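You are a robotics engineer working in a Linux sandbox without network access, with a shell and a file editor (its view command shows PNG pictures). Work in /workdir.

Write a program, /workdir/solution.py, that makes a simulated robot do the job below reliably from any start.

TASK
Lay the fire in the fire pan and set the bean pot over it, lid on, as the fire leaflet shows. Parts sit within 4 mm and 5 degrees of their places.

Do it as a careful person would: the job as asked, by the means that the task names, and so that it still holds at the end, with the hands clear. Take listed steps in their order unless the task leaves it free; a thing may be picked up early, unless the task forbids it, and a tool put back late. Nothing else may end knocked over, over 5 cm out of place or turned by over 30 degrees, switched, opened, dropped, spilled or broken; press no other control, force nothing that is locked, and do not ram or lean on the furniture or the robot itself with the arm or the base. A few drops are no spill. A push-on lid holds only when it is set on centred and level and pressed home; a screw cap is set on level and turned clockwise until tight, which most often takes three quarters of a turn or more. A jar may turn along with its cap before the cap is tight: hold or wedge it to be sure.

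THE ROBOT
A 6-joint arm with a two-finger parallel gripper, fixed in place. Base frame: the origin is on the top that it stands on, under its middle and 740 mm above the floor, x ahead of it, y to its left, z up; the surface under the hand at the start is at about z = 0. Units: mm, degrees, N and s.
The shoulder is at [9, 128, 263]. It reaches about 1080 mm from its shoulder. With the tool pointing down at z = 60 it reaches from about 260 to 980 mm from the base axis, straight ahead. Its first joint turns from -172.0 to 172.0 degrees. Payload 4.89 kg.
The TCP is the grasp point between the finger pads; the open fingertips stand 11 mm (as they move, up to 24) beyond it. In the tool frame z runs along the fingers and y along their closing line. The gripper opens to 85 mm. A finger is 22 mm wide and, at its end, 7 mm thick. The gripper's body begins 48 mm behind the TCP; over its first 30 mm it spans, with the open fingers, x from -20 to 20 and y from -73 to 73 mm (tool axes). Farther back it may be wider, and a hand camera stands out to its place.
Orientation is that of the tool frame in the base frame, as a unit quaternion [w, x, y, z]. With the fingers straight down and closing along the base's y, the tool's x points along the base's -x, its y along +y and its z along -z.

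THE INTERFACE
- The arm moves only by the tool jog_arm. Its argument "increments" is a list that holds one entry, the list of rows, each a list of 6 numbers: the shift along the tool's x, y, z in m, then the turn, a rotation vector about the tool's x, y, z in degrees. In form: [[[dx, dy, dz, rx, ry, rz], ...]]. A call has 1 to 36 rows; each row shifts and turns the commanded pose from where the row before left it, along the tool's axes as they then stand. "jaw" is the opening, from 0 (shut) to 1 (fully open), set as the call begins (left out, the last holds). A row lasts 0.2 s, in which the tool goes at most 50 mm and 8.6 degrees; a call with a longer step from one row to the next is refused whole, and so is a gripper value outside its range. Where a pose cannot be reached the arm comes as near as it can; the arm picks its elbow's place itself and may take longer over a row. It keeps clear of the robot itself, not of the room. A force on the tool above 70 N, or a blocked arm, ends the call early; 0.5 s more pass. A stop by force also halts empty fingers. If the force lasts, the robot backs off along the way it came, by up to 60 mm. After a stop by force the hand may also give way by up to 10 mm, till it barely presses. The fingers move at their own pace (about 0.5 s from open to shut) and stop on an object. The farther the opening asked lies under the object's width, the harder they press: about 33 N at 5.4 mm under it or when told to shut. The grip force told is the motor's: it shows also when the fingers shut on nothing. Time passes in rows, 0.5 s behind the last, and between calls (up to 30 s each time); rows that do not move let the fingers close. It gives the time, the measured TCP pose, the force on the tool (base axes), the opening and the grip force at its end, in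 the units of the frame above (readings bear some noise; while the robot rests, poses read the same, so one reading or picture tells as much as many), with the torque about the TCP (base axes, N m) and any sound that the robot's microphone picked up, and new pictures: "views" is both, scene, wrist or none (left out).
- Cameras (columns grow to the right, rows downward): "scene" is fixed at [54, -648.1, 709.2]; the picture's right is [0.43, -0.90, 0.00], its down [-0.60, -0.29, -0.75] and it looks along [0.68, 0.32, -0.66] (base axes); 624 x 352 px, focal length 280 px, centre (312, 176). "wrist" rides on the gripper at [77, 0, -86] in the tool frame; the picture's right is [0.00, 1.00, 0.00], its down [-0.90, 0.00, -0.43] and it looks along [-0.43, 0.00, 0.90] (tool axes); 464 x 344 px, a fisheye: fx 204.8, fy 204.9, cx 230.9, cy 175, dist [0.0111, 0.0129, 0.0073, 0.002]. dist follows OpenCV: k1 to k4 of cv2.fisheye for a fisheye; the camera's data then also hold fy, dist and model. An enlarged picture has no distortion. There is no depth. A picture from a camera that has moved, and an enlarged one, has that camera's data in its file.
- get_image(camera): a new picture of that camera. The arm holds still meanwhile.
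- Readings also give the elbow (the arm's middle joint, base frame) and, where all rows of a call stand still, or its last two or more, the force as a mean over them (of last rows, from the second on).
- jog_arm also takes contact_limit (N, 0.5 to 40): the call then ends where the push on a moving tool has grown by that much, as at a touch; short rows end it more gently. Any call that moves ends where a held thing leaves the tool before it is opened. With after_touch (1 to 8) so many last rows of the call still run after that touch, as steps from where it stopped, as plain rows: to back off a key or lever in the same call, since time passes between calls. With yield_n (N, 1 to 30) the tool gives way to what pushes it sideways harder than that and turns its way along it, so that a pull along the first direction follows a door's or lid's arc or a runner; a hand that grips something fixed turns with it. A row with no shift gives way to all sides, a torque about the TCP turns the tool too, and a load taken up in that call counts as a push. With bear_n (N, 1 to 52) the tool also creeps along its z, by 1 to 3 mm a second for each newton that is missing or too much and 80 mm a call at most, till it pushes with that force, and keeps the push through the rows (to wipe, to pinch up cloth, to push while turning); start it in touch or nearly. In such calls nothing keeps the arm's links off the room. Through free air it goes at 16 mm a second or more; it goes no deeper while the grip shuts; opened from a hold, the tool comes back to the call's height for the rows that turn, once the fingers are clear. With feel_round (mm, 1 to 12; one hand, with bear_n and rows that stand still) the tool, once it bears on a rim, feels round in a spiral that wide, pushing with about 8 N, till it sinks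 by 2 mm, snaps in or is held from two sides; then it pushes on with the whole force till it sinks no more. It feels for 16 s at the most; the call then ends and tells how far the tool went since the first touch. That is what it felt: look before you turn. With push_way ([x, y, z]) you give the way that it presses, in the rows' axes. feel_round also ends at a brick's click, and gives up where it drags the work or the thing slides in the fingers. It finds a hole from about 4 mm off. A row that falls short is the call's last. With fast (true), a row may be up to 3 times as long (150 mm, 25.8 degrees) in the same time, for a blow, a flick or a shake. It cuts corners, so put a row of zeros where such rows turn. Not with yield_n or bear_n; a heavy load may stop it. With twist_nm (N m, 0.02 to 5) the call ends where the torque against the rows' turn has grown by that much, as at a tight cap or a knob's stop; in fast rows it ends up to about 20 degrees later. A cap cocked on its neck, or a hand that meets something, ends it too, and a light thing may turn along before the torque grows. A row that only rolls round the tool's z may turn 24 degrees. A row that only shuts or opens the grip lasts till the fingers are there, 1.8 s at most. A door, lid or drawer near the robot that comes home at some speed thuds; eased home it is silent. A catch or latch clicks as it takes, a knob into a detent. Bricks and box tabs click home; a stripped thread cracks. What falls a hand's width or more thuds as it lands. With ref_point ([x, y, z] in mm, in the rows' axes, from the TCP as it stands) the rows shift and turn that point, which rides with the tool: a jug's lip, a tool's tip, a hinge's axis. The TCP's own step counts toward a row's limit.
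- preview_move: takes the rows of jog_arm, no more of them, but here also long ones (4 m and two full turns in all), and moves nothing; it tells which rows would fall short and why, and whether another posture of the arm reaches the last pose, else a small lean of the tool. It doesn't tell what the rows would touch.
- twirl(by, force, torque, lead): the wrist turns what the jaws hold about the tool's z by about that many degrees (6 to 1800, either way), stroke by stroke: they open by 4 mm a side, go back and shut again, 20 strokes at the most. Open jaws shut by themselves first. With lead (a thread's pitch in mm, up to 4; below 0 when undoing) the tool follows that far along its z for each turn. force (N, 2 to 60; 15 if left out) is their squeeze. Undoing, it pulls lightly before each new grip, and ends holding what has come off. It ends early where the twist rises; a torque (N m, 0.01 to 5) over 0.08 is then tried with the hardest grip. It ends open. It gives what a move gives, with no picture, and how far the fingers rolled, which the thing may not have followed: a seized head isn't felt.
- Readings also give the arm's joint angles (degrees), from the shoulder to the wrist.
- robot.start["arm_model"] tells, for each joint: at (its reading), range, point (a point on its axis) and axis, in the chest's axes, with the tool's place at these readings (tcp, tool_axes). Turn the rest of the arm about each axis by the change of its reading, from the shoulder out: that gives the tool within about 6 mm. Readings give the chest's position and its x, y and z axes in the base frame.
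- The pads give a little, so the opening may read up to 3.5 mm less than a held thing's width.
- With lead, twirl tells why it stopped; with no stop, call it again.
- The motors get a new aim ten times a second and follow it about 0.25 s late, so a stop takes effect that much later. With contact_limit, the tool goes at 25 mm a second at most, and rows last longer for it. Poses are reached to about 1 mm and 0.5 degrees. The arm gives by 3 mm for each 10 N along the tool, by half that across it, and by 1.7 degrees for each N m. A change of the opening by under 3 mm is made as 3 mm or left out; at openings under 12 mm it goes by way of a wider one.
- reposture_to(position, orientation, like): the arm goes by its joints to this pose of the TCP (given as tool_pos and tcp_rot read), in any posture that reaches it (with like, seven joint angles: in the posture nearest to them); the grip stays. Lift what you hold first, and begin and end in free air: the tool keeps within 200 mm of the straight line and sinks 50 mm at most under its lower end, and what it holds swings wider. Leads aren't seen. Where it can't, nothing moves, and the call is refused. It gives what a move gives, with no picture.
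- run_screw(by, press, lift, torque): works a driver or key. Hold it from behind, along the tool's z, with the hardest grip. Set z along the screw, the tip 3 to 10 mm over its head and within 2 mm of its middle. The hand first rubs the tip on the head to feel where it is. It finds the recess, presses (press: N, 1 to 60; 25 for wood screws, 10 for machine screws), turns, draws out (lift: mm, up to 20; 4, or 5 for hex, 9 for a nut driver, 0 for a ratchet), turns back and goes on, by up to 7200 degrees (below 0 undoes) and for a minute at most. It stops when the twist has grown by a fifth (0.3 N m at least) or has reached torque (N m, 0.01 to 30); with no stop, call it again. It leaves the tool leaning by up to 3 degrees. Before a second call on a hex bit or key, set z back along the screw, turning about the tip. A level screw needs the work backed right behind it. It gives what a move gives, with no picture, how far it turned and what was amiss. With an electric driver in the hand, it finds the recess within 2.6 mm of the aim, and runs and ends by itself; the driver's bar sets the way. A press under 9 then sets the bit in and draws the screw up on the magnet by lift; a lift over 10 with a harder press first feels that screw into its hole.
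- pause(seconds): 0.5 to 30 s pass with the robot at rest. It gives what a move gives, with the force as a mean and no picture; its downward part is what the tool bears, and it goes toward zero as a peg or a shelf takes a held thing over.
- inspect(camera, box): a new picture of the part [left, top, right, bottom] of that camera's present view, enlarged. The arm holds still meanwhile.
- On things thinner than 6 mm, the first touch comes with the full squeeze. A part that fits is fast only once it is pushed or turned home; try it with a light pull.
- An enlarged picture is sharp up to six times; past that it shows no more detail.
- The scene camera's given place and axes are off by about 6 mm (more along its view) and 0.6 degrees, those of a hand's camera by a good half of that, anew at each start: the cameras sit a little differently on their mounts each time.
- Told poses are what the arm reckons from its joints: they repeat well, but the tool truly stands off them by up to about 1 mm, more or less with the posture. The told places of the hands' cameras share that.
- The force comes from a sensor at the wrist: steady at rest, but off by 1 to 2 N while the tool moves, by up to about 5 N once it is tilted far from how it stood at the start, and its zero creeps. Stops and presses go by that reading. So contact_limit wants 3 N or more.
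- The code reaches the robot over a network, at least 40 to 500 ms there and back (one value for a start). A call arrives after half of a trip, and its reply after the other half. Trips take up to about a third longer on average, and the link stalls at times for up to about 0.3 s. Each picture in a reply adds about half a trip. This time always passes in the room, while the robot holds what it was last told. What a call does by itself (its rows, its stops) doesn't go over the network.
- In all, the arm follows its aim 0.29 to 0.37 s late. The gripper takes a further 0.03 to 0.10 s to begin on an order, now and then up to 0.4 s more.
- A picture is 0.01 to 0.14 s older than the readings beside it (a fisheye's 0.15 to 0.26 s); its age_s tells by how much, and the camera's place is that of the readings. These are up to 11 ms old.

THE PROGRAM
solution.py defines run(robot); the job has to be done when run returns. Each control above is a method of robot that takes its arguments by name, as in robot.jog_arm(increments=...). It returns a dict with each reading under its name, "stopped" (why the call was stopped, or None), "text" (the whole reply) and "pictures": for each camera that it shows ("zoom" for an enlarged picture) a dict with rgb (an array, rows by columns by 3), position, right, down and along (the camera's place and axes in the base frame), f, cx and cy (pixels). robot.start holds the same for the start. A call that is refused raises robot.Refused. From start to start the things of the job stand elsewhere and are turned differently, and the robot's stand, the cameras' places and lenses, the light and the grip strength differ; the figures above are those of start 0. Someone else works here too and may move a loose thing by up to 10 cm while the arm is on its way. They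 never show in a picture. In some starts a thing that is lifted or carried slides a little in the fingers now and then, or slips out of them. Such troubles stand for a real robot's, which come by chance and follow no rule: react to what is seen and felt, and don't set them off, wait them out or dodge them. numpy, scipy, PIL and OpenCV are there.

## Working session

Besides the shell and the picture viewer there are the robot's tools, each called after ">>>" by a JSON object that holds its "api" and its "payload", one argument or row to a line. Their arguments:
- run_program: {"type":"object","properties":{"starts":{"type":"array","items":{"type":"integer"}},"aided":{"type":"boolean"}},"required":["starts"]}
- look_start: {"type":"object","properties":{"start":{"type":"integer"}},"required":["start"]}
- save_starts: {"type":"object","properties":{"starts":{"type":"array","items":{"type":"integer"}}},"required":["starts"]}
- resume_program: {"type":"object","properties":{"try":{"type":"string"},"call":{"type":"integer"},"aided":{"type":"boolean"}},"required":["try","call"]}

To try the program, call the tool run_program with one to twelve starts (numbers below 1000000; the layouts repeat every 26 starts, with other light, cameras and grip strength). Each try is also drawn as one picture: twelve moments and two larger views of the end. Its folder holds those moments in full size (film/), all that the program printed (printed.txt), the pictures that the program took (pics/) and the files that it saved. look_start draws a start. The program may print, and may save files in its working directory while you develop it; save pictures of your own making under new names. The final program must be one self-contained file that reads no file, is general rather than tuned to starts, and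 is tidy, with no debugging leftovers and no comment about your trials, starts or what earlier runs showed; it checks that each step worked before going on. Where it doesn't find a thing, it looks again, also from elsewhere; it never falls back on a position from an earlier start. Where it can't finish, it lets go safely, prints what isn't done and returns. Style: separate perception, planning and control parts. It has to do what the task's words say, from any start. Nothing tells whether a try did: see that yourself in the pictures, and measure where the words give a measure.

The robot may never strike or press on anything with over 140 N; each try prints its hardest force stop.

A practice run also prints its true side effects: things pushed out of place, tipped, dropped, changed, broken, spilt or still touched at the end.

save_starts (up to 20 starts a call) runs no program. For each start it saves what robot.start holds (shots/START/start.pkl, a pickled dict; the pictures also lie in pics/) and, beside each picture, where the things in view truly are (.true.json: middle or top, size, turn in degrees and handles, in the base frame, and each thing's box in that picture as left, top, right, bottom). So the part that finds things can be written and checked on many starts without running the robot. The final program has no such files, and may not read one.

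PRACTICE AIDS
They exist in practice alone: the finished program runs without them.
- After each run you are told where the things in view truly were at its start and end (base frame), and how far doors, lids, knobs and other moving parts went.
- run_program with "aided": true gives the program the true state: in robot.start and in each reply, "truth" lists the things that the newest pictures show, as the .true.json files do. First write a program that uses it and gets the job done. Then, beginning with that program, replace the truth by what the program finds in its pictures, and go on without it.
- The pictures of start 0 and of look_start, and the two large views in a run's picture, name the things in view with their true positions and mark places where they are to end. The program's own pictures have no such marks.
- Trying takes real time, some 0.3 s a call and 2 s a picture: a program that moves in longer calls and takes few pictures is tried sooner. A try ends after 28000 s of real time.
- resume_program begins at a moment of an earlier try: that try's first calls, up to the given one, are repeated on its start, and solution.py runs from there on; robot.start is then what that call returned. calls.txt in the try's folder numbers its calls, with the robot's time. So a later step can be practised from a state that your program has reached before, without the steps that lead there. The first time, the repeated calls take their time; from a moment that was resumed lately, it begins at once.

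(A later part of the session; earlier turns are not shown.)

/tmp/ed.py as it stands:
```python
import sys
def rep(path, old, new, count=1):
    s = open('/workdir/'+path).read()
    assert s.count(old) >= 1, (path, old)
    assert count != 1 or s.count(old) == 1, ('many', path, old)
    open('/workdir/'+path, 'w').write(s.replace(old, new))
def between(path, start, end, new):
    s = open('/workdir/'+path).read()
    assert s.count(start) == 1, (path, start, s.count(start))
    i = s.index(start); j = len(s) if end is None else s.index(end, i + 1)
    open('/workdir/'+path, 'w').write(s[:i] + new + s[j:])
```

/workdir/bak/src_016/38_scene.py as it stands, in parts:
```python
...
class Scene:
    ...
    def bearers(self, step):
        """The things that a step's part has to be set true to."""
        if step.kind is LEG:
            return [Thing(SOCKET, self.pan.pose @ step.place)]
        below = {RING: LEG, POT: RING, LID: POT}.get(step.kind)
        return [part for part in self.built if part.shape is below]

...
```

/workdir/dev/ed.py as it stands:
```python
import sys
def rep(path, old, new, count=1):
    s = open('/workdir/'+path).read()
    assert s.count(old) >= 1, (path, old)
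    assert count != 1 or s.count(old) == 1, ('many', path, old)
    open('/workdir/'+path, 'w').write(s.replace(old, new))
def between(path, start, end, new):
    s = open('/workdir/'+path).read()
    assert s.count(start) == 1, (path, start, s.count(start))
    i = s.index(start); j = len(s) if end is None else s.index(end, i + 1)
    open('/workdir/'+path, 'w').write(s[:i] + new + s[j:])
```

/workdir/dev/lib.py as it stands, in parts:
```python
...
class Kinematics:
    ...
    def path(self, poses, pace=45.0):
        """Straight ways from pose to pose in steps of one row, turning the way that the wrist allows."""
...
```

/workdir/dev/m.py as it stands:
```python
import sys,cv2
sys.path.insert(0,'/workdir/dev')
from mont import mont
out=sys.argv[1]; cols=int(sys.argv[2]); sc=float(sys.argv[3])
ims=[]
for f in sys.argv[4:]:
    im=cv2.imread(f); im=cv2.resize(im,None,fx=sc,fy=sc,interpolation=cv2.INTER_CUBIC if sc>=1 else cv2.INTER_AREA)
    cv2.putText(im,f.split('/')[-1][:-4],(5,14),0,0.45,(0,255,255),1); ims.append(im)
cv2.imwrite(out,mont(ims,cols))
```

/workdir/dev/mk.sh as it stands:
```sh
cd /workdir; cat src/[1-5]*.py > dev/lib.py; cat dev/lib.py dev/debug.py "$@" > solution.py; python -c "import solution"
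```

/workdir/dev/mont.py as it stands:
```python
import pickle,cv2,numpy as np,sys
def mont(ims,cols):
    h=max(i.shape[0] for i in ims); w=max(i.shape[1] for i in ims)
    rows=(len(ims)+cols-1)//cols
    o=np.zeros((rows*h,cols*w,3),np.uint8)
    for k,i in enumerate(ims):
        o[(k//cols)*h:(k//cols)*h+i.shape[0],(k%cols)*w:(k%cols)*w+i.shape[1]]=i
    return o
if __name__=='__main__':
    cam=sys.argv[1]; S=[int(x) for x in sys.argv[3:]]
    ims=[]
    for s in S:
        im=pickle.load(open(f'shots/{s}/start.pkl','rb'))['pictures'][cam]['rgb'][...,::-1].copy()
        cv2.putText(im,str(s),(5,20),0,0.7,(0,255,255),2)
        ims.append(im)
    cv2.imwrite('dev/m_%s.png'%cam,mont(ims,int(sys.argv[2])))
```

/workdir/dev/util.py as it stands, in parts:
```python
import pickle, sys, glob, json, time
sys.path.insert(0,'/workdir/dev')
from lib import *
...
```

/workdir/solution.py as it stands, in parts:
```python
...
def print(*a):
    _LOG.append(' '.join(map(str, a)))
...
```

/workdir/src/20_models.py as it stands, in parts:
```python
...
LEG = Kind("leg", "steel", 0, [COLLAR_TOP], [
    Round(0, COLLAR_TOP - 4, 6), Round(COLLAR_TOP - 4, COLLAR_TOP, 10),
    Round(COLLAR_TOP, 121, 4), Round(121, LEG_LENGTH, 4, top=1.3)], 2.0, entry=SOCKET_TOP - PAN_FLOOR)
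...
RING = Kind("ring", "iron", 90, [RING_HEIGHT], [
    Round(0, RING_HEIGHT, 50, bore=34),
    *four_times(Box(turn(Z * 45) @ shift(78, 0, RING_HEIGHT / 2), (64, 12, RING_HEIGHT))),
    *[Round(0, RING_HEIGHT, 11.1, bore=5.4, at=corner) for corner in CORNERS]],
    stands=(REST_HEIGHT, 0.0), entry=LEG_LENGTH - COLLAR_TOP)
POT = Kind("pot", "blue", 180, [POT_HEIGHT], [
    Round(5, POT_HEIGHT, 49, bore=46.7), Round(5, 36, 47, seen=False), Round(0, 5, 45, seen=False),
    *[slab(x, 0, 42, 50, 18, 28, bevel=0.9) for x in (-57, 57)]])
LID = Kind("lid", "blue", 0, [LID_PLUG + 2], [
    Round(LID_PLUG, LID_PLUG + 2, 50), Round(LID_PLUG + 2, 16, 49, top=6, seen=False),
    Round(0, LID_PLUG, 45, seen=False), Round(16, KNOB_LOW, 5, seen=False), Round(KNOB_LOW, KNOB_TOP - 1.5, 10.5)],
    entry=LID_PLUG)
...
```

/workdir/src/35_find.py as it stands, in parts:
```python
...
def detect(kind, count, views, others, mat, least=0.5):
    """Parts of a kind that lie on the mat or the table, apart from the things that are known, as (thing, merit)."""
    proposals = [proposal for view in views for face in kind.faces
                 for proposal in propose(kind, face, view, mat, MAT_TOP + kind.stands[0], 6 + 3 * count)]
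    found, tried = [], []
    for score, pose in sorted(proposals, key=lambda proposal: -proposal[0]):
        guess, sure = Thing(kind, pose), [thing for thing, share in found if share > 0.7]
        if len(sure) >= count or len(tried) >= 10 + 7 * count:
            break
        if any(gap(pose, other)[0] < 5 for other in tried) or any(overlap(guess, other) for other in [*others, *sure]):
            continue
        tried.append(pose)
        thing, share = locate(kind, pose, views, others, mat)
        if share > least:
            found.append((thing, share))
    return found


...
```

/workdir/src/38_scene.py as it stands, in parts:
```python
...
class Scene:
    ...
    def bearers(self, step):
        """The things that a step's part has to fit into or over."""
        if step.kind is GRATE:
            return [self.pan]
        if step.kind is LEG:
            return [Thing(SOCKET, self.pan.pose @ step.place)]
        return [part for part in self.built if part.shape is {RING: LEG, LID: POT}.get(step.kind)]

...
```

```bash
cd /workdir && python - <<'E'
import sys; sys.path.insert(0,'/workdir/dev')
from ed import *
rep('src/38_scene.py', '''"""The things that a step's part has to fit into or over."""''', '''"""The things that a step's part has to fit into, over or onto."""''')
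rep('src/38_scene.py', "{RING: LEG, LID: POT}", "{RING: LEG, POT: RING, LID: POT}")
E
sh dev/mk.sh
```

```text
(no output)
```

>>> {"api": "run_program", "payload": {
  "starts": [69,70,71,72,73,75,76,77],
  "aided": true
}}

```text
start 69: the program ran to its end; ended at 1009 s after 593 calls; force stops 0; side effects: none; picture: runs/037_start69/film.png
truly, at the start (base frame, mm): fire grate middle [800.0, 143.0, 18.0], turned 0.0 degrees; fire starter middle [433.0, -17.0, 27.0], turned 28.0 degrees; kindling stick middle [595.0, -39.0, 21.0], turned 0.0 degrees; kindling stick middle [595.0, -88.0, 21.0], turned 0.0 degrees; kindling stick middle [804.0, 25.0, 21.0], turned -148.0 degrees; kindling stick middle [745.0, -56.0, 21.0], turned 6.0 degrees; kindling stick middle [775.0, -107.0, 21.0], turned 7.0 degrees; kindling stick middle [1027.0, 59.0, 9.0], turned 90.0 degrees; kindling stick middle [947.0, -39.0, 21.0], turned 0.0 degrees; kindling stick middle [1006.0, -103.0, 21.0], turned -12.0 degrees; steel leg middle [430.0, 33.0, 76.0], turned 0.0 degrees; steel leg middle [430.0, 88.0, 76.0], turned 0.0 degrees; steel leg middle [430.0, 143.0, 76.0], turned 0.0 degrees; steel leg middle [430.0, 198.0, 76.0], turned 0.0 degrees; pot ring middle [280.0, 123.0, 25.0], turned 0.0 degrees; blue bean pot middle [950.0, 133.0, 40.0], turned 0.0 degrees
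truly, at the end (base frame, mm): fire grate middle [595.0, 113.0, 22.0], turned 0.0 degrees; fire starter middle [594.0, 113.0, 42.0], turned 90.0 degrees; kindling stick middle [596.0, 153.0, 36.0], turned 0.0 degrees; kindling stick middle [595.0, 72.0, 36.0], turned 0.0 degrees; kindling stick middle [636.0, 113.0, 54.0], turned -90.0 degrees; kindling stick middle [555.0, 113.0, 54.0], turned -90.0 degrees; kindling stick middle [595.0, 73.0, 72.0], turned 0.0 degrees; kindling stick middle [556.0, 112.0, 90.0], turned -90.0 degrees; kindling stick middle [596.0, 152.0, 72.0], turned 0.0 degrees; kindling stick middle [635.0, 112.0, 90.0], turned 90.0 degrees; steel leg middle [678.0, 30.0, 80.0], turned 15.0 degrees; steel leg middle [678.0, 196.0, 80.0], turned 15.0 degrees; steel leg middle [512.0, 196.0, 80.0], turned 0.0 degrees; steel leg middle [512.0, 31.0, 80.0], turned -15.0 degrees; pot ring middle [595.0, 113.0, 130.0], turned -1.0 degrees; blue bean pot middle [595.0, 112.0, 162.0], turned -91.0 degrees

start 70: the program ran to its end; ended at 696 s after 591 calls; force stops 0; side effects: none; picture: runs/037_start70/film.png
truly, at the start (base frame, mm): fire grate middle [750.0, 143.0, 18.0], turned 0.0 degrees; fire starter middle [372.0, -89.0, 27.0], turned -79.0 degrees; kindling stick middle [432.0, -34.0, 21.0], turned -1.0 degrees; kindling stick middle [583.0, -137.0, 9.0], turned -6.0 degrees; kindling stick middle [740.0, 10.0, 21.0], turned 0.0 degrees; kindling stick middle [740.0, -39.0, 21.0], turned 0.0 degrees; kindling stick middle [740.0, -88.0, 21.0], turned 0.0 degrees; kindling stick middle [897.0, 10.0, 21.0], turned 0.0 degrees; kindling stick middle [928.0, -39.0, 21.0], turned 163.0 degrees; kindling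 stick middle [897.0, -88.0, 21.0], turned 0.0 degrees; steel leg middle [380.0, 33.0, 76.0], turned 0.0 degrees; steel leg middle [380.0, 88.0, 76.0], turned 0.0 degrees; steel leg middle [380.0, 143.0, 76.0], turned 0.0 degrees; steel leg middle [380.0, 198.0, 76.0], turned 0.0 degrees; pot ring middle [230.0, 123.0, 25.0], turned 0.0 degrees; blue bean pot middle [907.0, 178.0, 40.0], turned -142.0 degrees
truly, at the end (base frame, mm): fire grate middle [545.0, 113.0, 22.0], turned 0.0 degrees; fire starter middle [545.0, 113.0, 42.0], turned -90.0 degrees; kindling stick middle [546.0, 153.0, 36.0], turned 0.0 degrees; kindling stick middle [586.0, 114.0, 54.0], turned 90.0 degrees; kindling stick middle [545.0, 73.0, 36.0], turned 0.0 degrees; kindling stick middle [505.0, 114.0, 54.0], turned 90.0 degrees; kindling stick middle [546.0, 74.0, 72.0], turned 0.0 degrees; kindling stick middle [546.0, 154.0, 72.0], turned 0.0 degrees; kindling stick middle [505.0, 114.0, 90.0], turned 90.0 degrees; kindling stick middle [586.0, 114.0, 90.0], turned 90.0 degrees; steel leg middle [628.0, 30.0, 80.0], turned 7.0 degrees; steel leg middle [628.0, 196.0, 80.0], turned 16.0 degrees; steel leg middle [462.0, 196.0, 80.0], turned 2.0 degrees; steel leg middle [463.0, 30.0, 80.0], turned -15.0 degrees; pot ring middle [545.0, 113.0, 130.0], turned 0.0 degrees; blue bean pot middle [544.0, 113.0, 162.0], turned -90.0 degrees

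start 71: the program ran to its end; ended at 718 s after 562 calls; force stops 0; side effects: none; picture: runs/037_start71/film.png
truly, at the start (base frame, mm): fire grate middle [800.0, 193.0, 18.0], turned 0.0 degrees; fire starter middle [352.0, -43.0, 27.0], turned 129.0 degrees; kindling stick middle [595.0, 11.0, 21.0], turned 0.0 degrees; kindling stick middle [554.0, -74.0, 17.0], turned 166.0 degrees; kindling stick middle [790.0, 60.0, 21.0], turned 0.0 degrees; kindling stick middle [733.0, 6.0, 21.0], turned 0.0 degrees; kindling stick middle [804.0, -52.0, 21.0], turned -13.0 degrees; kindling stick middle [1008.0, 58.0, 21.0], turned -165.0 degrees; kindling stick middle [947.0, 11.0, 21.0], turned 0.0 degrees; kindling stick middle [947.0, -38.0, 21.0], turned 0.0 degrees; steel leg middle [430.0, 83.0, 76.0], turned 0.0 degrees; steel leg middle [430.0, 138.0, 76.0], turned 0.0 degrees; steel leg middle [430.0, 193.0, 76.0], turned 0.0 degrees; steel leg middle [430.0, 248.0, 76.0], turned 0.0 degrees; pot ring middle [280.0, 173.0, 25.0], turned 0.0 degrees; blue bean pot middle [951.0, 245.0, 40.0], turned 168.0 degrees
truly, at the end (base frame, mm): fire grate middle [595.0, 163.0, 22.0], turned 0.0 degrees; fire starter middle [595.0, 163.0, 42.0], turned 180.0 degrees; kindling stick middle [595.0, 202.0, 36.0], turned 0.0 degrees; kindling stick middle [635.0, 162.0, 54.0], turned -90.0 degrees; kindling stick middle [556.0, 163.0, 54.0], turned -90.0 degrees; kindling stick middle [596.0, 123.0, 36.0], turned 0.0 degrees; kindling stick middle [595.0, 122.0, 72.0], turned 0.0 degrees; kindling stick middle [555.0, 162.0, 90.0], turned -90.0 degrees; kindling stick middle [596.0, 201.0, 72.0], turned 0.0 degrees; kindling stick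 middle [635.0, 162.0, 90.0], turned 90.0 degrees; steel leg middle [678.0, 79.0, 80.0], turned 1.0 degrees; steel leg middle [678.0, 245.0, 80.0], turned 15.0 degrees; steel leg middle [512.0, 245.0, 80.0], turned 16.0 degrees; steel leg middle [512.0, 79.0, 80.0], turned -30.0 degrees; pot ring middle [594.0, 161.0, 130.0], turned 0.0 degrees; blue bean pot middle [595.0, 163.0, 162.0], turned 91.0 degrees

start 72: the program ran to its end; ended at 708 s after 562 calls; force stops 0; side effects: none; picture: runs/037_start72/film.png
truly, at the start (base frame, mm): fire grate middle [750.0, 193.0, 18.0], turned 0.0 degrees; fire starter middle [342.0, -47.0, 27.0], turned -28.0 degrees; kindling stick middle [572.0, -39.0, 21.0], turned 45.0 degrees; kindling stick middle [448.0, -19.0, 21.0], turned -84.0 degrees; kindling stick middle [740.0, 60.0, 21.0], turned 0.0 degrees; kindling stick middle [740.0, 11.0, 21.0], turned 0.0 degrees; kindling stick middle [777.0, -51.0, 21.0], turned 16.0 degrees; kindling stick middle [897.0, 60.0, 21.0], turned 0.0 degrees; kindling stick middle [897.0, 11.0, 21.0], turned 0.0 degrees; kindling stick middle [955.0, -61.0, 21.0], turned -149.0 degrees; steel leg middle [380.0, 83.0, 76.0], turned 0.0 degrees; steel leg middle [380.0, 138.0, 76.0], turned 0.0 degrees; steel leg middle [380.0, 193.0, 76.0], turned 0.0 degrees; steel leg middle [380.0, 248.0, 76.0], turned 0.0 degrees; pot ring middle [230.0, 173.0, 25.0], turned 0.0 degrees; blue bean pot middle [924.0, 260.0, 40.0], turned -1.0 degrees
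truly, at the end (base frame, mm): fire grate middle [544.0, 163.0, 22.0], turned 0.0 degrees; fire starter middle [545.0, 164.0, 42.0], turned 0.0 degrees; kindling stick middle [546.0, 205.0, 36.0], turned 0.0 degrees; kindling stick middle [546.0, 124.0, 36.0], turned 0.0 degrees; kindling stick middle [505.0, 163.0, 54.0], turned -90.0 degrees; kindling stick middle [586.0, 163.0, 54.0], turned -90.0 degrees; kindling stick middle [545.0, 123.0, 72.0], turned 0.0 degrees; kindling stick middle [546.0, 204.0, 72.0], turned 0.0 degrees; kindling stick middle [585.0, 163.0, 90.0], turned 90.0 degrees; kindling stick middle [506.0, 163.0, 90.0], turned -90.0 degrees; steel leg middle [627.0, 80.0, 80.0], turned 0.0 degrees; steel leg middle [628.0, 246.0, 80.0], turned 15.0 degrees; steel leg middle [462.0, 245.0, 80.0], turned 15.0 degrees; steel leg middle [461.0, 80.0, 80.0], turned -30.0 degrees; pot ring middle [544.0, 162.0, 130.0], turned 0.0 degrees; blue bean pot middle [546.0, 164.0, 162.0], turned -90.0 degrees

start 73: the program ran to its end; ended at 746 s after 561 calls; force stops 0; side effects: none; picture: runs/037_start73/film.png
truly, at the start (base frame, mm): fire grate middle [750.0, 93.0, 18.0], turned 0.0 degrees; fire starter middle [446.0, -156.0, 27.0], turned -177.0 degrees; kindling stick middle [545.0, -89.0, 21.0], turned 0.0 degrees; kindling stick middle [537.0, -167.0, 19.0], turned -14.0 degrees; kindling stick middle [747.0, -6.0, 21.0], turned -6.0 degrees; kindling stick middle [731.0, -82.0, 21.0], turned -15.0 degrees; kindling stick middle [705.0, -168.0, 20.0], turned 22.0 degrees; kindling stick middle [907.0, 54.0, 21.0], turned 157.0 degrees; kindling stick middle [910.0, -67.0, 21.0], turned 160.0 degrees;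 kindling stick middle [960.0, -157.0, 21.0], turned -3.0 degrees; steel leg middle [380.0, -17.0, 76.0], turned 0.0 degrees; steel leg middle [380.0, 38.0, 76.0], turned 0.0 degrees; steel leg middle [380.0, 93.0, 76.0], turned 0.0 degrees; steel leg middle [380.0, 148.0, 76.0], turned 0.0 degrees; pot ring middle [230.0, 73.0, 25.0], turned 0.0 degrees; blue bean pot middle [915.0, 163.0, 40.0], turned 79.0 degrees
truly, at the end (base frame, mm): fire grate middle [545.0, 63.0, 22.0], turned 0.0 degrees; fire starter middle [544.0, 63.0, 42.0], turned -180.0 degrees; kindling stick middle [545.0, 103.0, 36.0], turned 0.0 degrees; kindling stick middle [506.0, 63.0, 54.0], turned 90.0 degrees; kindling stick middle [545.0, 23.0, 36.0], turned 0.0 degrees; kindling stick middle [584.0, 64.0, 54.0], turned -90.0 degrees; kindling stick middle [545.0, 23.0, 72.0], turned 0.0 degrees; kindling stick middle [545.0, 103.0, 72.0], turned 180.0 degrees; kindling stick middle [584.0, 64.0, 90.0], turned 90.0 degrees; kindling stick middle [505.0, 63.0, 90.0], turned -90.0 degrees; steel leg middle [628.0, -19.0, 80.0], turned 15.0 degrees; steel leg middle [629.0, 146.0, 80.0], turned 30.0 degrees; steel leg middle [462.0, 146.0, 80.0], turned 0.0 degrees; steel leg middle [462.0, -20.0, 80.0], turned -30.0 degrees; pot ring middle [545.0, 64.0, 130.0], turned 0.0 degrees; blue bean pot middle [544.0, 64.0, 162.0], turned 90.0 degrees

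start 75: the program ran to its end; ended at 686 s after 531 calls; force stops 0; side effects: none; picture: runs/037_start75/film.png
truly, at the start (base frame, mm): fire grate middle [800.0, 143.0, 18.0], turned 0.0 degrees; fire starter middle [367.0, -28.0, 27.0], turned -116.0 degrees; kindling stick middle [613.0, -84.0, 21.0], turned 179.0 degrees; kindling stick middle [466.0, -70.0, 21.0], turned -105.0 degrees; kindling stick middle [790.0, 10.0, 21.0], turned 0.0 degrees; kindling stick middle [790.0, -39.0, 21.0], turned 0.0 degrees; kindling stick middle [793.0, -106.0, 21.0], turned -151.0 degrees; kindling stick middle [1019.0, 25.0, 20.0], turned -6.0 degrees; kindling stick middle [947.0, -39.0, 21.0], turned 0.0 degrees; kindling stick middle [947.0, -88.0, 21.0], turned 0.0 degrees; steel leg middle [430.0, 33.0, 76.0], turned 0.0 degrees; steel leg middle [430.0, 88.0, 76.0], turned 0.0 degrees; steel leg middle [430.0, 143.0, 76.0], turned 0.0 degrees; steel leg middle [430.0, 198.0, 76.0], turned 0.0 degrees; pot ring middle [280.0, 123.0, 25.0], turned 0.0 degrees; blue bean pot middle [958.0, 181.0, 40.0], turned -23.0 degrees
truly, at the end (base frame, mm): fire grate middle [595.0, 113.0, 22.0], turned 0.0 degrees; fire starter middle [594.0, 113.0, 42.0], turned -90.0 degrees; kindling stick middle [596.0, 153.0, 36.0], turned -180.0 degrees; kindling stick middle [556.0, 113.0, 54.0], turned -90.0 degrees; kindling stick middle [595.0, 73.0, 36.0], turned 0.0 degrees; kindling stick middle [636.0, 114.0, 54.0], turned -90.0 degrees; kindling stick middle [596.0, 73.0, 72.0], turned -180.0 degrees; kindling stick middle [554.0, 113.0, 90.0], turned -90.0 degrees; kindling stick middle [595.0, 153.0, 72.0], turned 0.0 degrees; kindling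 stick middle [635.0, 114.0, 90.0], turned 90.0 degrees; steel leg middle [678.0, 30.0, 80.0], turned 15.0 degrees; steel leg middle [678.0, 196.0, 80.0], turned 15.0 degrees; steel leg middle [512.0, 196.0, 80.0], turned 0.0 degrees; steel leg middle [512.0, 30.0, 80.0], turned -15.0 degrees; pot ring middle [594.0, 112.0, 130.0], turned 0.0 degrees; blue bean pot middle [594.0, 114.0, 162.0], turned -88.0 degrees

start 76: the program ran to its end; ended at 850 s after 574 calls; force stops 0; side effects: none; picture: runs/037_start76/film.png
truly, at the start (base frame, mm): fire grate middle [750.0, 193.0, 18.0], turned 0.0 degrees; fire starter middle [395.0, 14.0, 27.0], turned 73.0 degrees; kindling stick middle [545.0, 11.0, 21.0], turned 0.0 degrees; kindling stick middle [545.0, -38.0, 21.0], turned 0.0 degrees; kindling stick middle [740.0, 60.0, 21.0], turned 0.0 degrees; kindling stick middle [740.0, 11.0, 21.0], turned 0.0 degrees; kindling stick middle [740.0, -38.0, 21.0], turned 0.0 degrees; kindling stick middle [934.0, 96.0, 21.0], turned -7.0 degrees; kindling stick middle [959.0, 21.0, 21.0], turned -179.0 degrees; kindling stick middle [915.0, -83.0, 9.0], turned -11.0 degrees; steel leg middle [380.0, 83.0, 76.0], turned 0.0 degrees; steel leg middle [380.0, 138.0, 76.0], turned 0.0 degrees; steel leg middle [380.0, 193.0, 76.0], turned 0.0 degrees; steel leg middle [380.0, 248.0, 76.0], turned 0.0 degrees; pot ring middle [230.0, 173.0, 25.0], turned 0.0 degrees; blue bean pot middle [921.0, 185.0, 40.0], turned 79.0 degrees
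truly, at the end (base frame, mm): fire grate middle [545.0, 162.0, 22.0], turned 0.0 degrees; fire starter middle [545.0, 163.0, 42.0], turned 90.0 degrees; kindling stick middle [545.0, 202.0, 36.0], turned 0.0 degrees; kindling stick middle [546.0, 122.0, 36.0], turned 0.0 degrees; kindling stick middle [506.0, 163.0, 54.0], turned 90.0 degrees; kindling stick middle [586.0, 163.0, 54.0], turned 90.0 degrees; kindling stick middle [547.0, 122.0, 72.0], turned 0.0 degrees; kindling stick middle [546.0, 203.0, 72.0], turned 0.0 degrees; kindling stick middle [586.0, 163.0, 90.0], turned -90.0 degrees; kindling stick middle [505.0, 163.0, 90.0], turned 90.0 degrees; steel leg middle [628.0, 79.0, 80.0], turned 0.0 degrees; steel leg middle [628.0, 245.0, 80.0], turned 11.0 degrees; steel leg middle [462.0, 245.0, 80.0], turned 8.0 degrees; steel leg middle [462.0, 79.0, 80.0], turned -30.0 degrees; pot ring middle [545.0, 162.0, 130.0], turned 0.0 degrees; blue bean pot middle [545.0, 164.0, 162.0], turned 90.0 degrees

start 77: the program ran to its end; ended at 743 s after 585 calls; force stops 0; side effects: none; picture: runs/037_start77/film.png
truly, at the start (base frame, mm): fire grate middle [800.0, 143.0, 18.0], turned 0.0 degrees; fire starter middle [376.0, -67.0, 27.0], turned 50.0 degrees; kindling stick middle [595.0, -39.0, 21.0], turned 0.0 degrees; kindling stick middle [466.0, -71.0, 21.0], turned -74.0 degrees; kindling stick middle [790.0, 10.0, 21.0], turned 0.0 degrees; kindling stick middle [790.0, -39.0, 21.0], turned 0.0 degrees; kindling stick middle [707.0, -111.0, 21.0], turned 153.0 degrees; kindling stick middle [947.0, 10.0, 21.0], turned 0.0 degrees; kindling stick middle [947.0, -39.0, 21.0], turned 0.0 degrees; kindling stick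 middle [947.0, -88.0, 21.0], turned 0.0 degrees; steel leg middle [430.0, 33.0, 76.0], turned 0.0 degrees; steel leg middle [430.0, 88.0, 76.0], turned 0.0 degrees; steel leg middle [430.0, 143.0, 76.0], turned 0.0 degrees; steel leg middle [430.0, 198.0, 76.0], turned 0.0 degrees; pot ring middle [280.0, 123.0, 25.0], turned 0.0 degrees; blue bean pot middle [957.0, 185.0, 40.0], turned 146.0 degrees
truly, at the end (base frame, mm): fire grate middle [595.0, 113.0, 22.0], turned 0.0 degrees; fire starter middle [595.0, 113.0, 42.0], turned 90.0 degrees; kindling stick middle [594.0, 153.0, 36.0], turned 0.0 degrees; kindling stick middle [554.0, 113.0, 54.0], turned -90.0 degrees; kindling stick middle [595.0, 72.0, 36.0], turned 0.0 degrees; kindling stick middle [635.0, 114.0, 54.0], turned 90.0 degrees; kindling stick middle [595.0, 73.0, 72.0], turned 180.0 degrees; kindling stick middle [595.0, 153.0, 72.0], turned 0.0 degrees; kindling stick middle [636.0, 113.0, 90.0], turned 90.0 degrees; kindling stick middle [555.0, 114.0, 90.0], turned 90.0 degrees; steel leg middle [678.0, 30.0, 80.0], turned 15.0 degrees; steel leg middle [678.0, 196.0, 80.0], turned 15.0 degrees; steel leg middle [512.0, 195.0, 80.0], turned 0.0 degrees; steel leg middle [512.0, 30.0, 80.0], turned -15.0 degrees; pot ring middle [595.0, 112.0, 130.0], turned 0.0 degrees; blue bean pot middle [594.0, 114.0, 162.0], turned 90.0 degrees
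```

```bash
cd /workdir; for f in runs/037_start*/log.txt; do echo "## $f"; grep -h "TROUBLE\|NOTE\|SCORE\|LAID lid" $f | cut -c1-200; done; python dev/m.py pics/ends.png 4 0.6 $(for d in runs/037_start*; do ls $d/d*_side.jpg | tail -1; done)
```

```text
## runs/037_start69/log.txt
NOTE clear [('stick', 1028, 59, 9)]
NOTE clear [('stick', 1028, 59, 9)]
NOTE clear [('stick', 1050, 59, 9)]
  [129] LAID lid True share 0.92 off [ 0.48 -0.57] yaw -0.0
SCORE gra 0.5/0 sta 1.0/0 sti 1.0/0 sti 1.0/0 sti 0.0/0 sti 1.0/0 sti 0.0/0 sti 1.4/0 sti 1.0/0 sti 1.4/0 leg 0.1/-0 leg 0.1/0 leg 0.1/-0 leg 1.0/0 rin 0.0/-1 pot 1.0/-1 lid ?
## runs/037_start70/log.txt
TROUBLE the grate - it slipped out of the fingers t=74.1
TROUBLE a leg - it slipped out of the fingers t=450.4
  [129] LAID lid True share 0.93 off [-0.72 -0.07] yaw 0.0
SCORE gra 0.5/0 sta 0.0/0 sti 1.0/0 sti 0.0/0 sti 1.0/0 sti 1.4/0 sti 1.4/0 sti 1.4/0 sti 1.4/0 sti 1.0/0 leg 0.1/-0 leg 0.1/-0 leg 0.1/-0 leg 0.9/0 rin 0.0/0 pot 1.0/0 lid ?
## runs/037_start71/log.txt
TROUBLE a stick of layer 1 - it slipped out of the fingers t=143.8
  [126] LAID lid True share 0.92 off [-0.67 -0.37] yaw 0.0
SCORE gra 0.5/0 sta 0.0/0 sti 1.0/0 sti 1.0/0 sti 1.0/0 sti 1.0/0 sti 1.0/0 sti 2.2/0 sti 1.0/0 sti 1.0/0 leg 1.0/-0 leg 1.0/-0 leg 1.0/-0 leg 1.0/0 rin 2.2/0 pot 0.0/1 lid 1.3/0
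## runs/037_start72/log.txt
TROUBLE the grate - it slipped out of the fingers t=76.8
  [122] LAID lid True share 0.94 off [0.6  1.81] yaw -0.0
SCORE gra 1.1/0 sta 1.0/0 sti 2.2/0 sti 1.4/0 sti 0.0/0 sti 1.0/0 sti 0.0/0 sti 1.4/0 sti 0.0/0 sti 1.0/0 leg 0.1/-0 leg 1.0/-0 leg 1.1/0 leg 1.1/0 rin 1.4/0 pot 1.4/0 lid ?
## runs/037_start73/log.txt
TROUBLE the bean pot - the pan or a part in it has been moved t=619.9
  [126] LAID lid True share 0.92 off [-1.73 -0.68] yaw 0.0
SCORE gra 0.5/0 sta 1.0/0 sti 0.0/0 sti 0.0/0 sti 1.0/0 sti 1.4/0 sti 0.0/0 sti 0.0/0 sti 1.4/0 sti 0.0/0 leg 0.9/-0 leg 0.1/0 leg 1.0/-0 leg 0.1/0 rin 1.0/0 pot 1.4/0 lid ?
## runs/037_start75/log.txt
  [119] LAID lid True share 0.93 off [-0.89 -1.16] yaw 0.0
SCORE gra 0.5/0 sta 1.0/0 sti 1.0/0 sti 0.0/0 sti 1.0/0 sti 1.4/0 sti 1.0/0 sti 0.0/0 sti 1.0/0 sti 1.0/0 leg 0.1/-0 leg 0.1/0 leg 0.1/-0 leg 0.1/0 rin 1.4/0 pot 1.4/2 lid ?
## runs/037_start76/log.txt
TROUBLE the lid - it slipped out of the fingers t=755.7
  [128] LAID lid True share 0.90 off [-0.18 -0.45] yaw 0.0
SCORE gra 1.1/0 sta 0.0/0 sti 1.0/0 sti 1.4/0 sti 1.0/0 sti 1.0/0 sti 2.2/0 sti 1.0/0 sti 1.0/0 sti 0.0/0 leg 1.0/-0 leg 1.0/-0 leg 1.0/0 leg 1.0/0 rin 1.0/0 pot 1.0/0 lid ?
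## runs/037_start77/log.txt
TROUBLE a stick of layer 2 - it is no longer where it was t=231.9
TROUBLE a stick of layer 4 - the pan or a part in it has been moved t=370.6
  [132] LAID lid True share 0.90 off [0.7  1.04] yaw 0.0
SCORE gra 0.5/0 sta 0.0/0 sti 1.0/0 sti 1.0/0 sti 1.0/0 sti 1.0/0 sti 0.0/0 sti 0.0/0 sti 1.0/0 sti 1.0/0 leg 0.1/-0 leg 1.0/0 leg 0.1/-0 leg 0.1/0 rin 1.0/0 pot 1.4/0 lid ?
```

View /workdir/pics/ends.png

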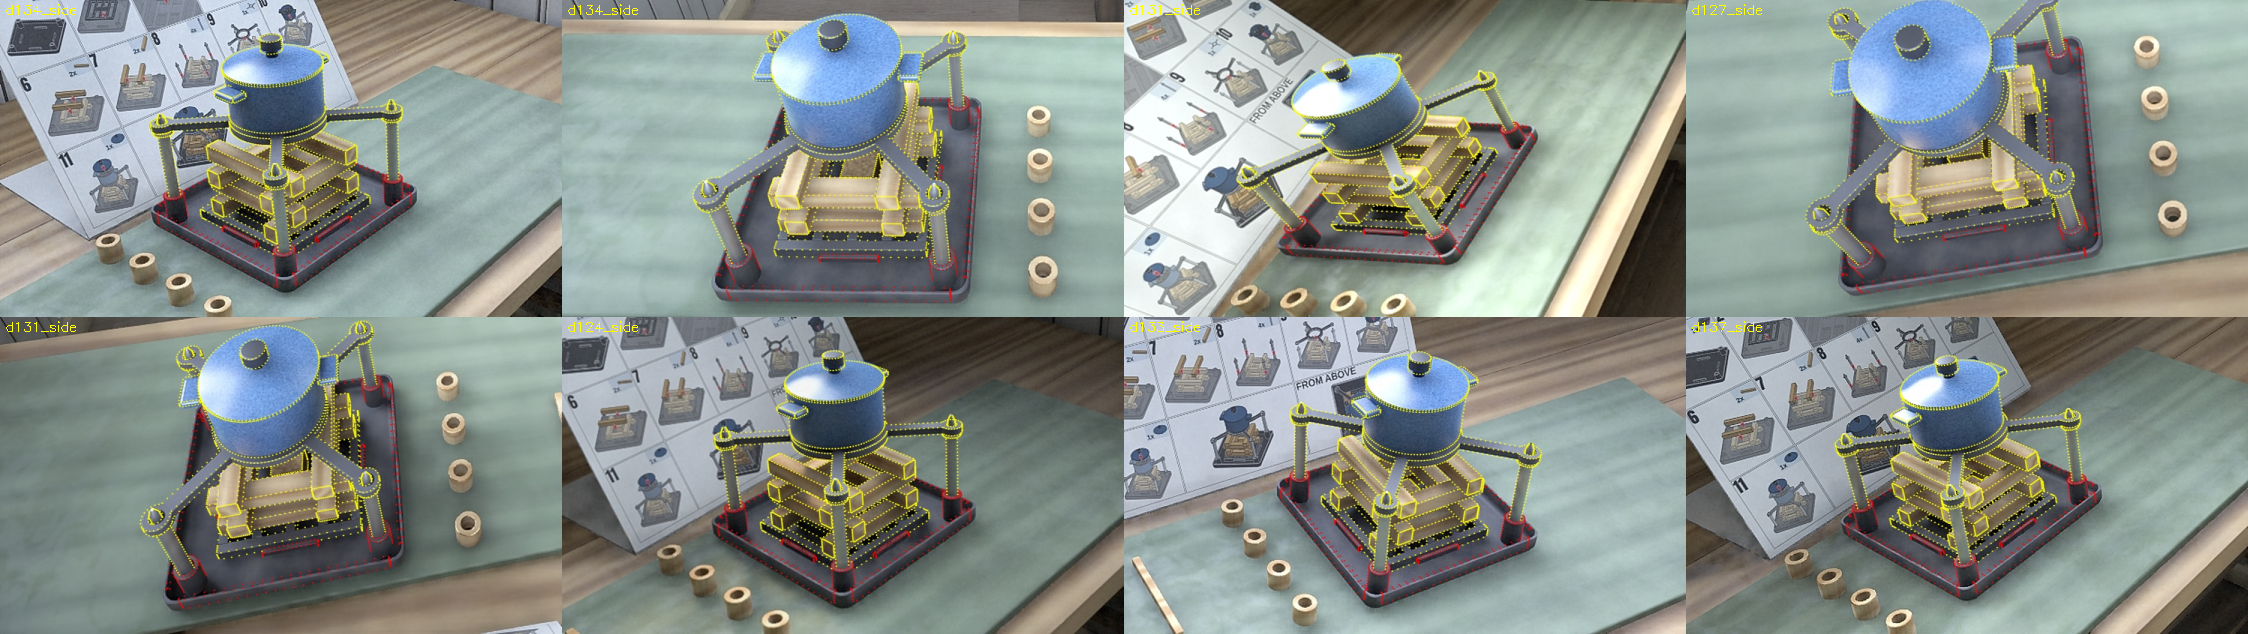

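```bash
cd /workdir && cat src/[1-5]*.py > solution.py && awk 'length>120' solution.py | wc -l && python - <<'E'
import ast, re, collections
src=open('/workdir/solution.py').read()
tree=ast.parse(src)
words=collections.Counter(re.findall(r'[A-Za-z_]\w*', src))
names=set()
for n in ast.walk(tree):
    if isinstance(n,(ast.FunctionDef,ast.ClassDef)): names.add(n.name)
    elif isinstance(n,ast.Name) and isinstance(n.ctx,ast.Store): names.add(n.id)
    elif isinstance(n,ast.Attribute) and isinstance(n.ctx,ast.Store): names.add(n.attr)
    elif isinstance(n,ast.alias): names.add(n.name)
print('used once:', [n for n in names if words[n]==1])
# unused locals / args
for f in ast.walk(tree):
    if isinstance(f,ast.FunctionDef):
        st={n.id for n in ast.walk(f) if isinstance(n,ast.Name) and isinstance(n.ctx,ast.Store)}|{a.arg for a in f.args.args}
        ld={n.id for n in ast.walk(f) if isinstance(n,ast.Name) and isinstance(n.ctx,ast.Load)}
        u=st-ld-{'_','self'}
        if u: print(f.name,u)
E
python -m pyflakes solution.py 2>&1 | head; grep -n -i "truth\|open(\|pickle\|start [0-9]\|trial\|print(" solution.py; rm -rf bak/src_038; cp -r src bak/src_038; cp solution.py bak/solution_038.py; wc -l solution.py
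```

```text
0
used once: ['numpy']
detect {'score'}
silhouette {'eye', 'spacing'}
python3.13: No module named pyflakes
2149:        print(f"Stopped: {trouble}. Not done: {', '.join(undone) or 'the last check'}.")
2151:        print("The fire is laid and the pot stands over it, lid on.")
2151 solution.py
```

```bash
cd /workdir && sed -i 's/    for score, pose in sorted(proposals, key=lambda proposal: -proposal\[0\]):/    for _, pose in sorted(proposals, key=lambda proposal: -proposal[0]):/' src/35_find.py && cat src/[1-5]*.py > solution.py && python -c "import solution" && rm -rf bak/src_038 && cp -r src bak/src_038 && cp solution.py bak/solution_038.py
```

```text
(no output)
```

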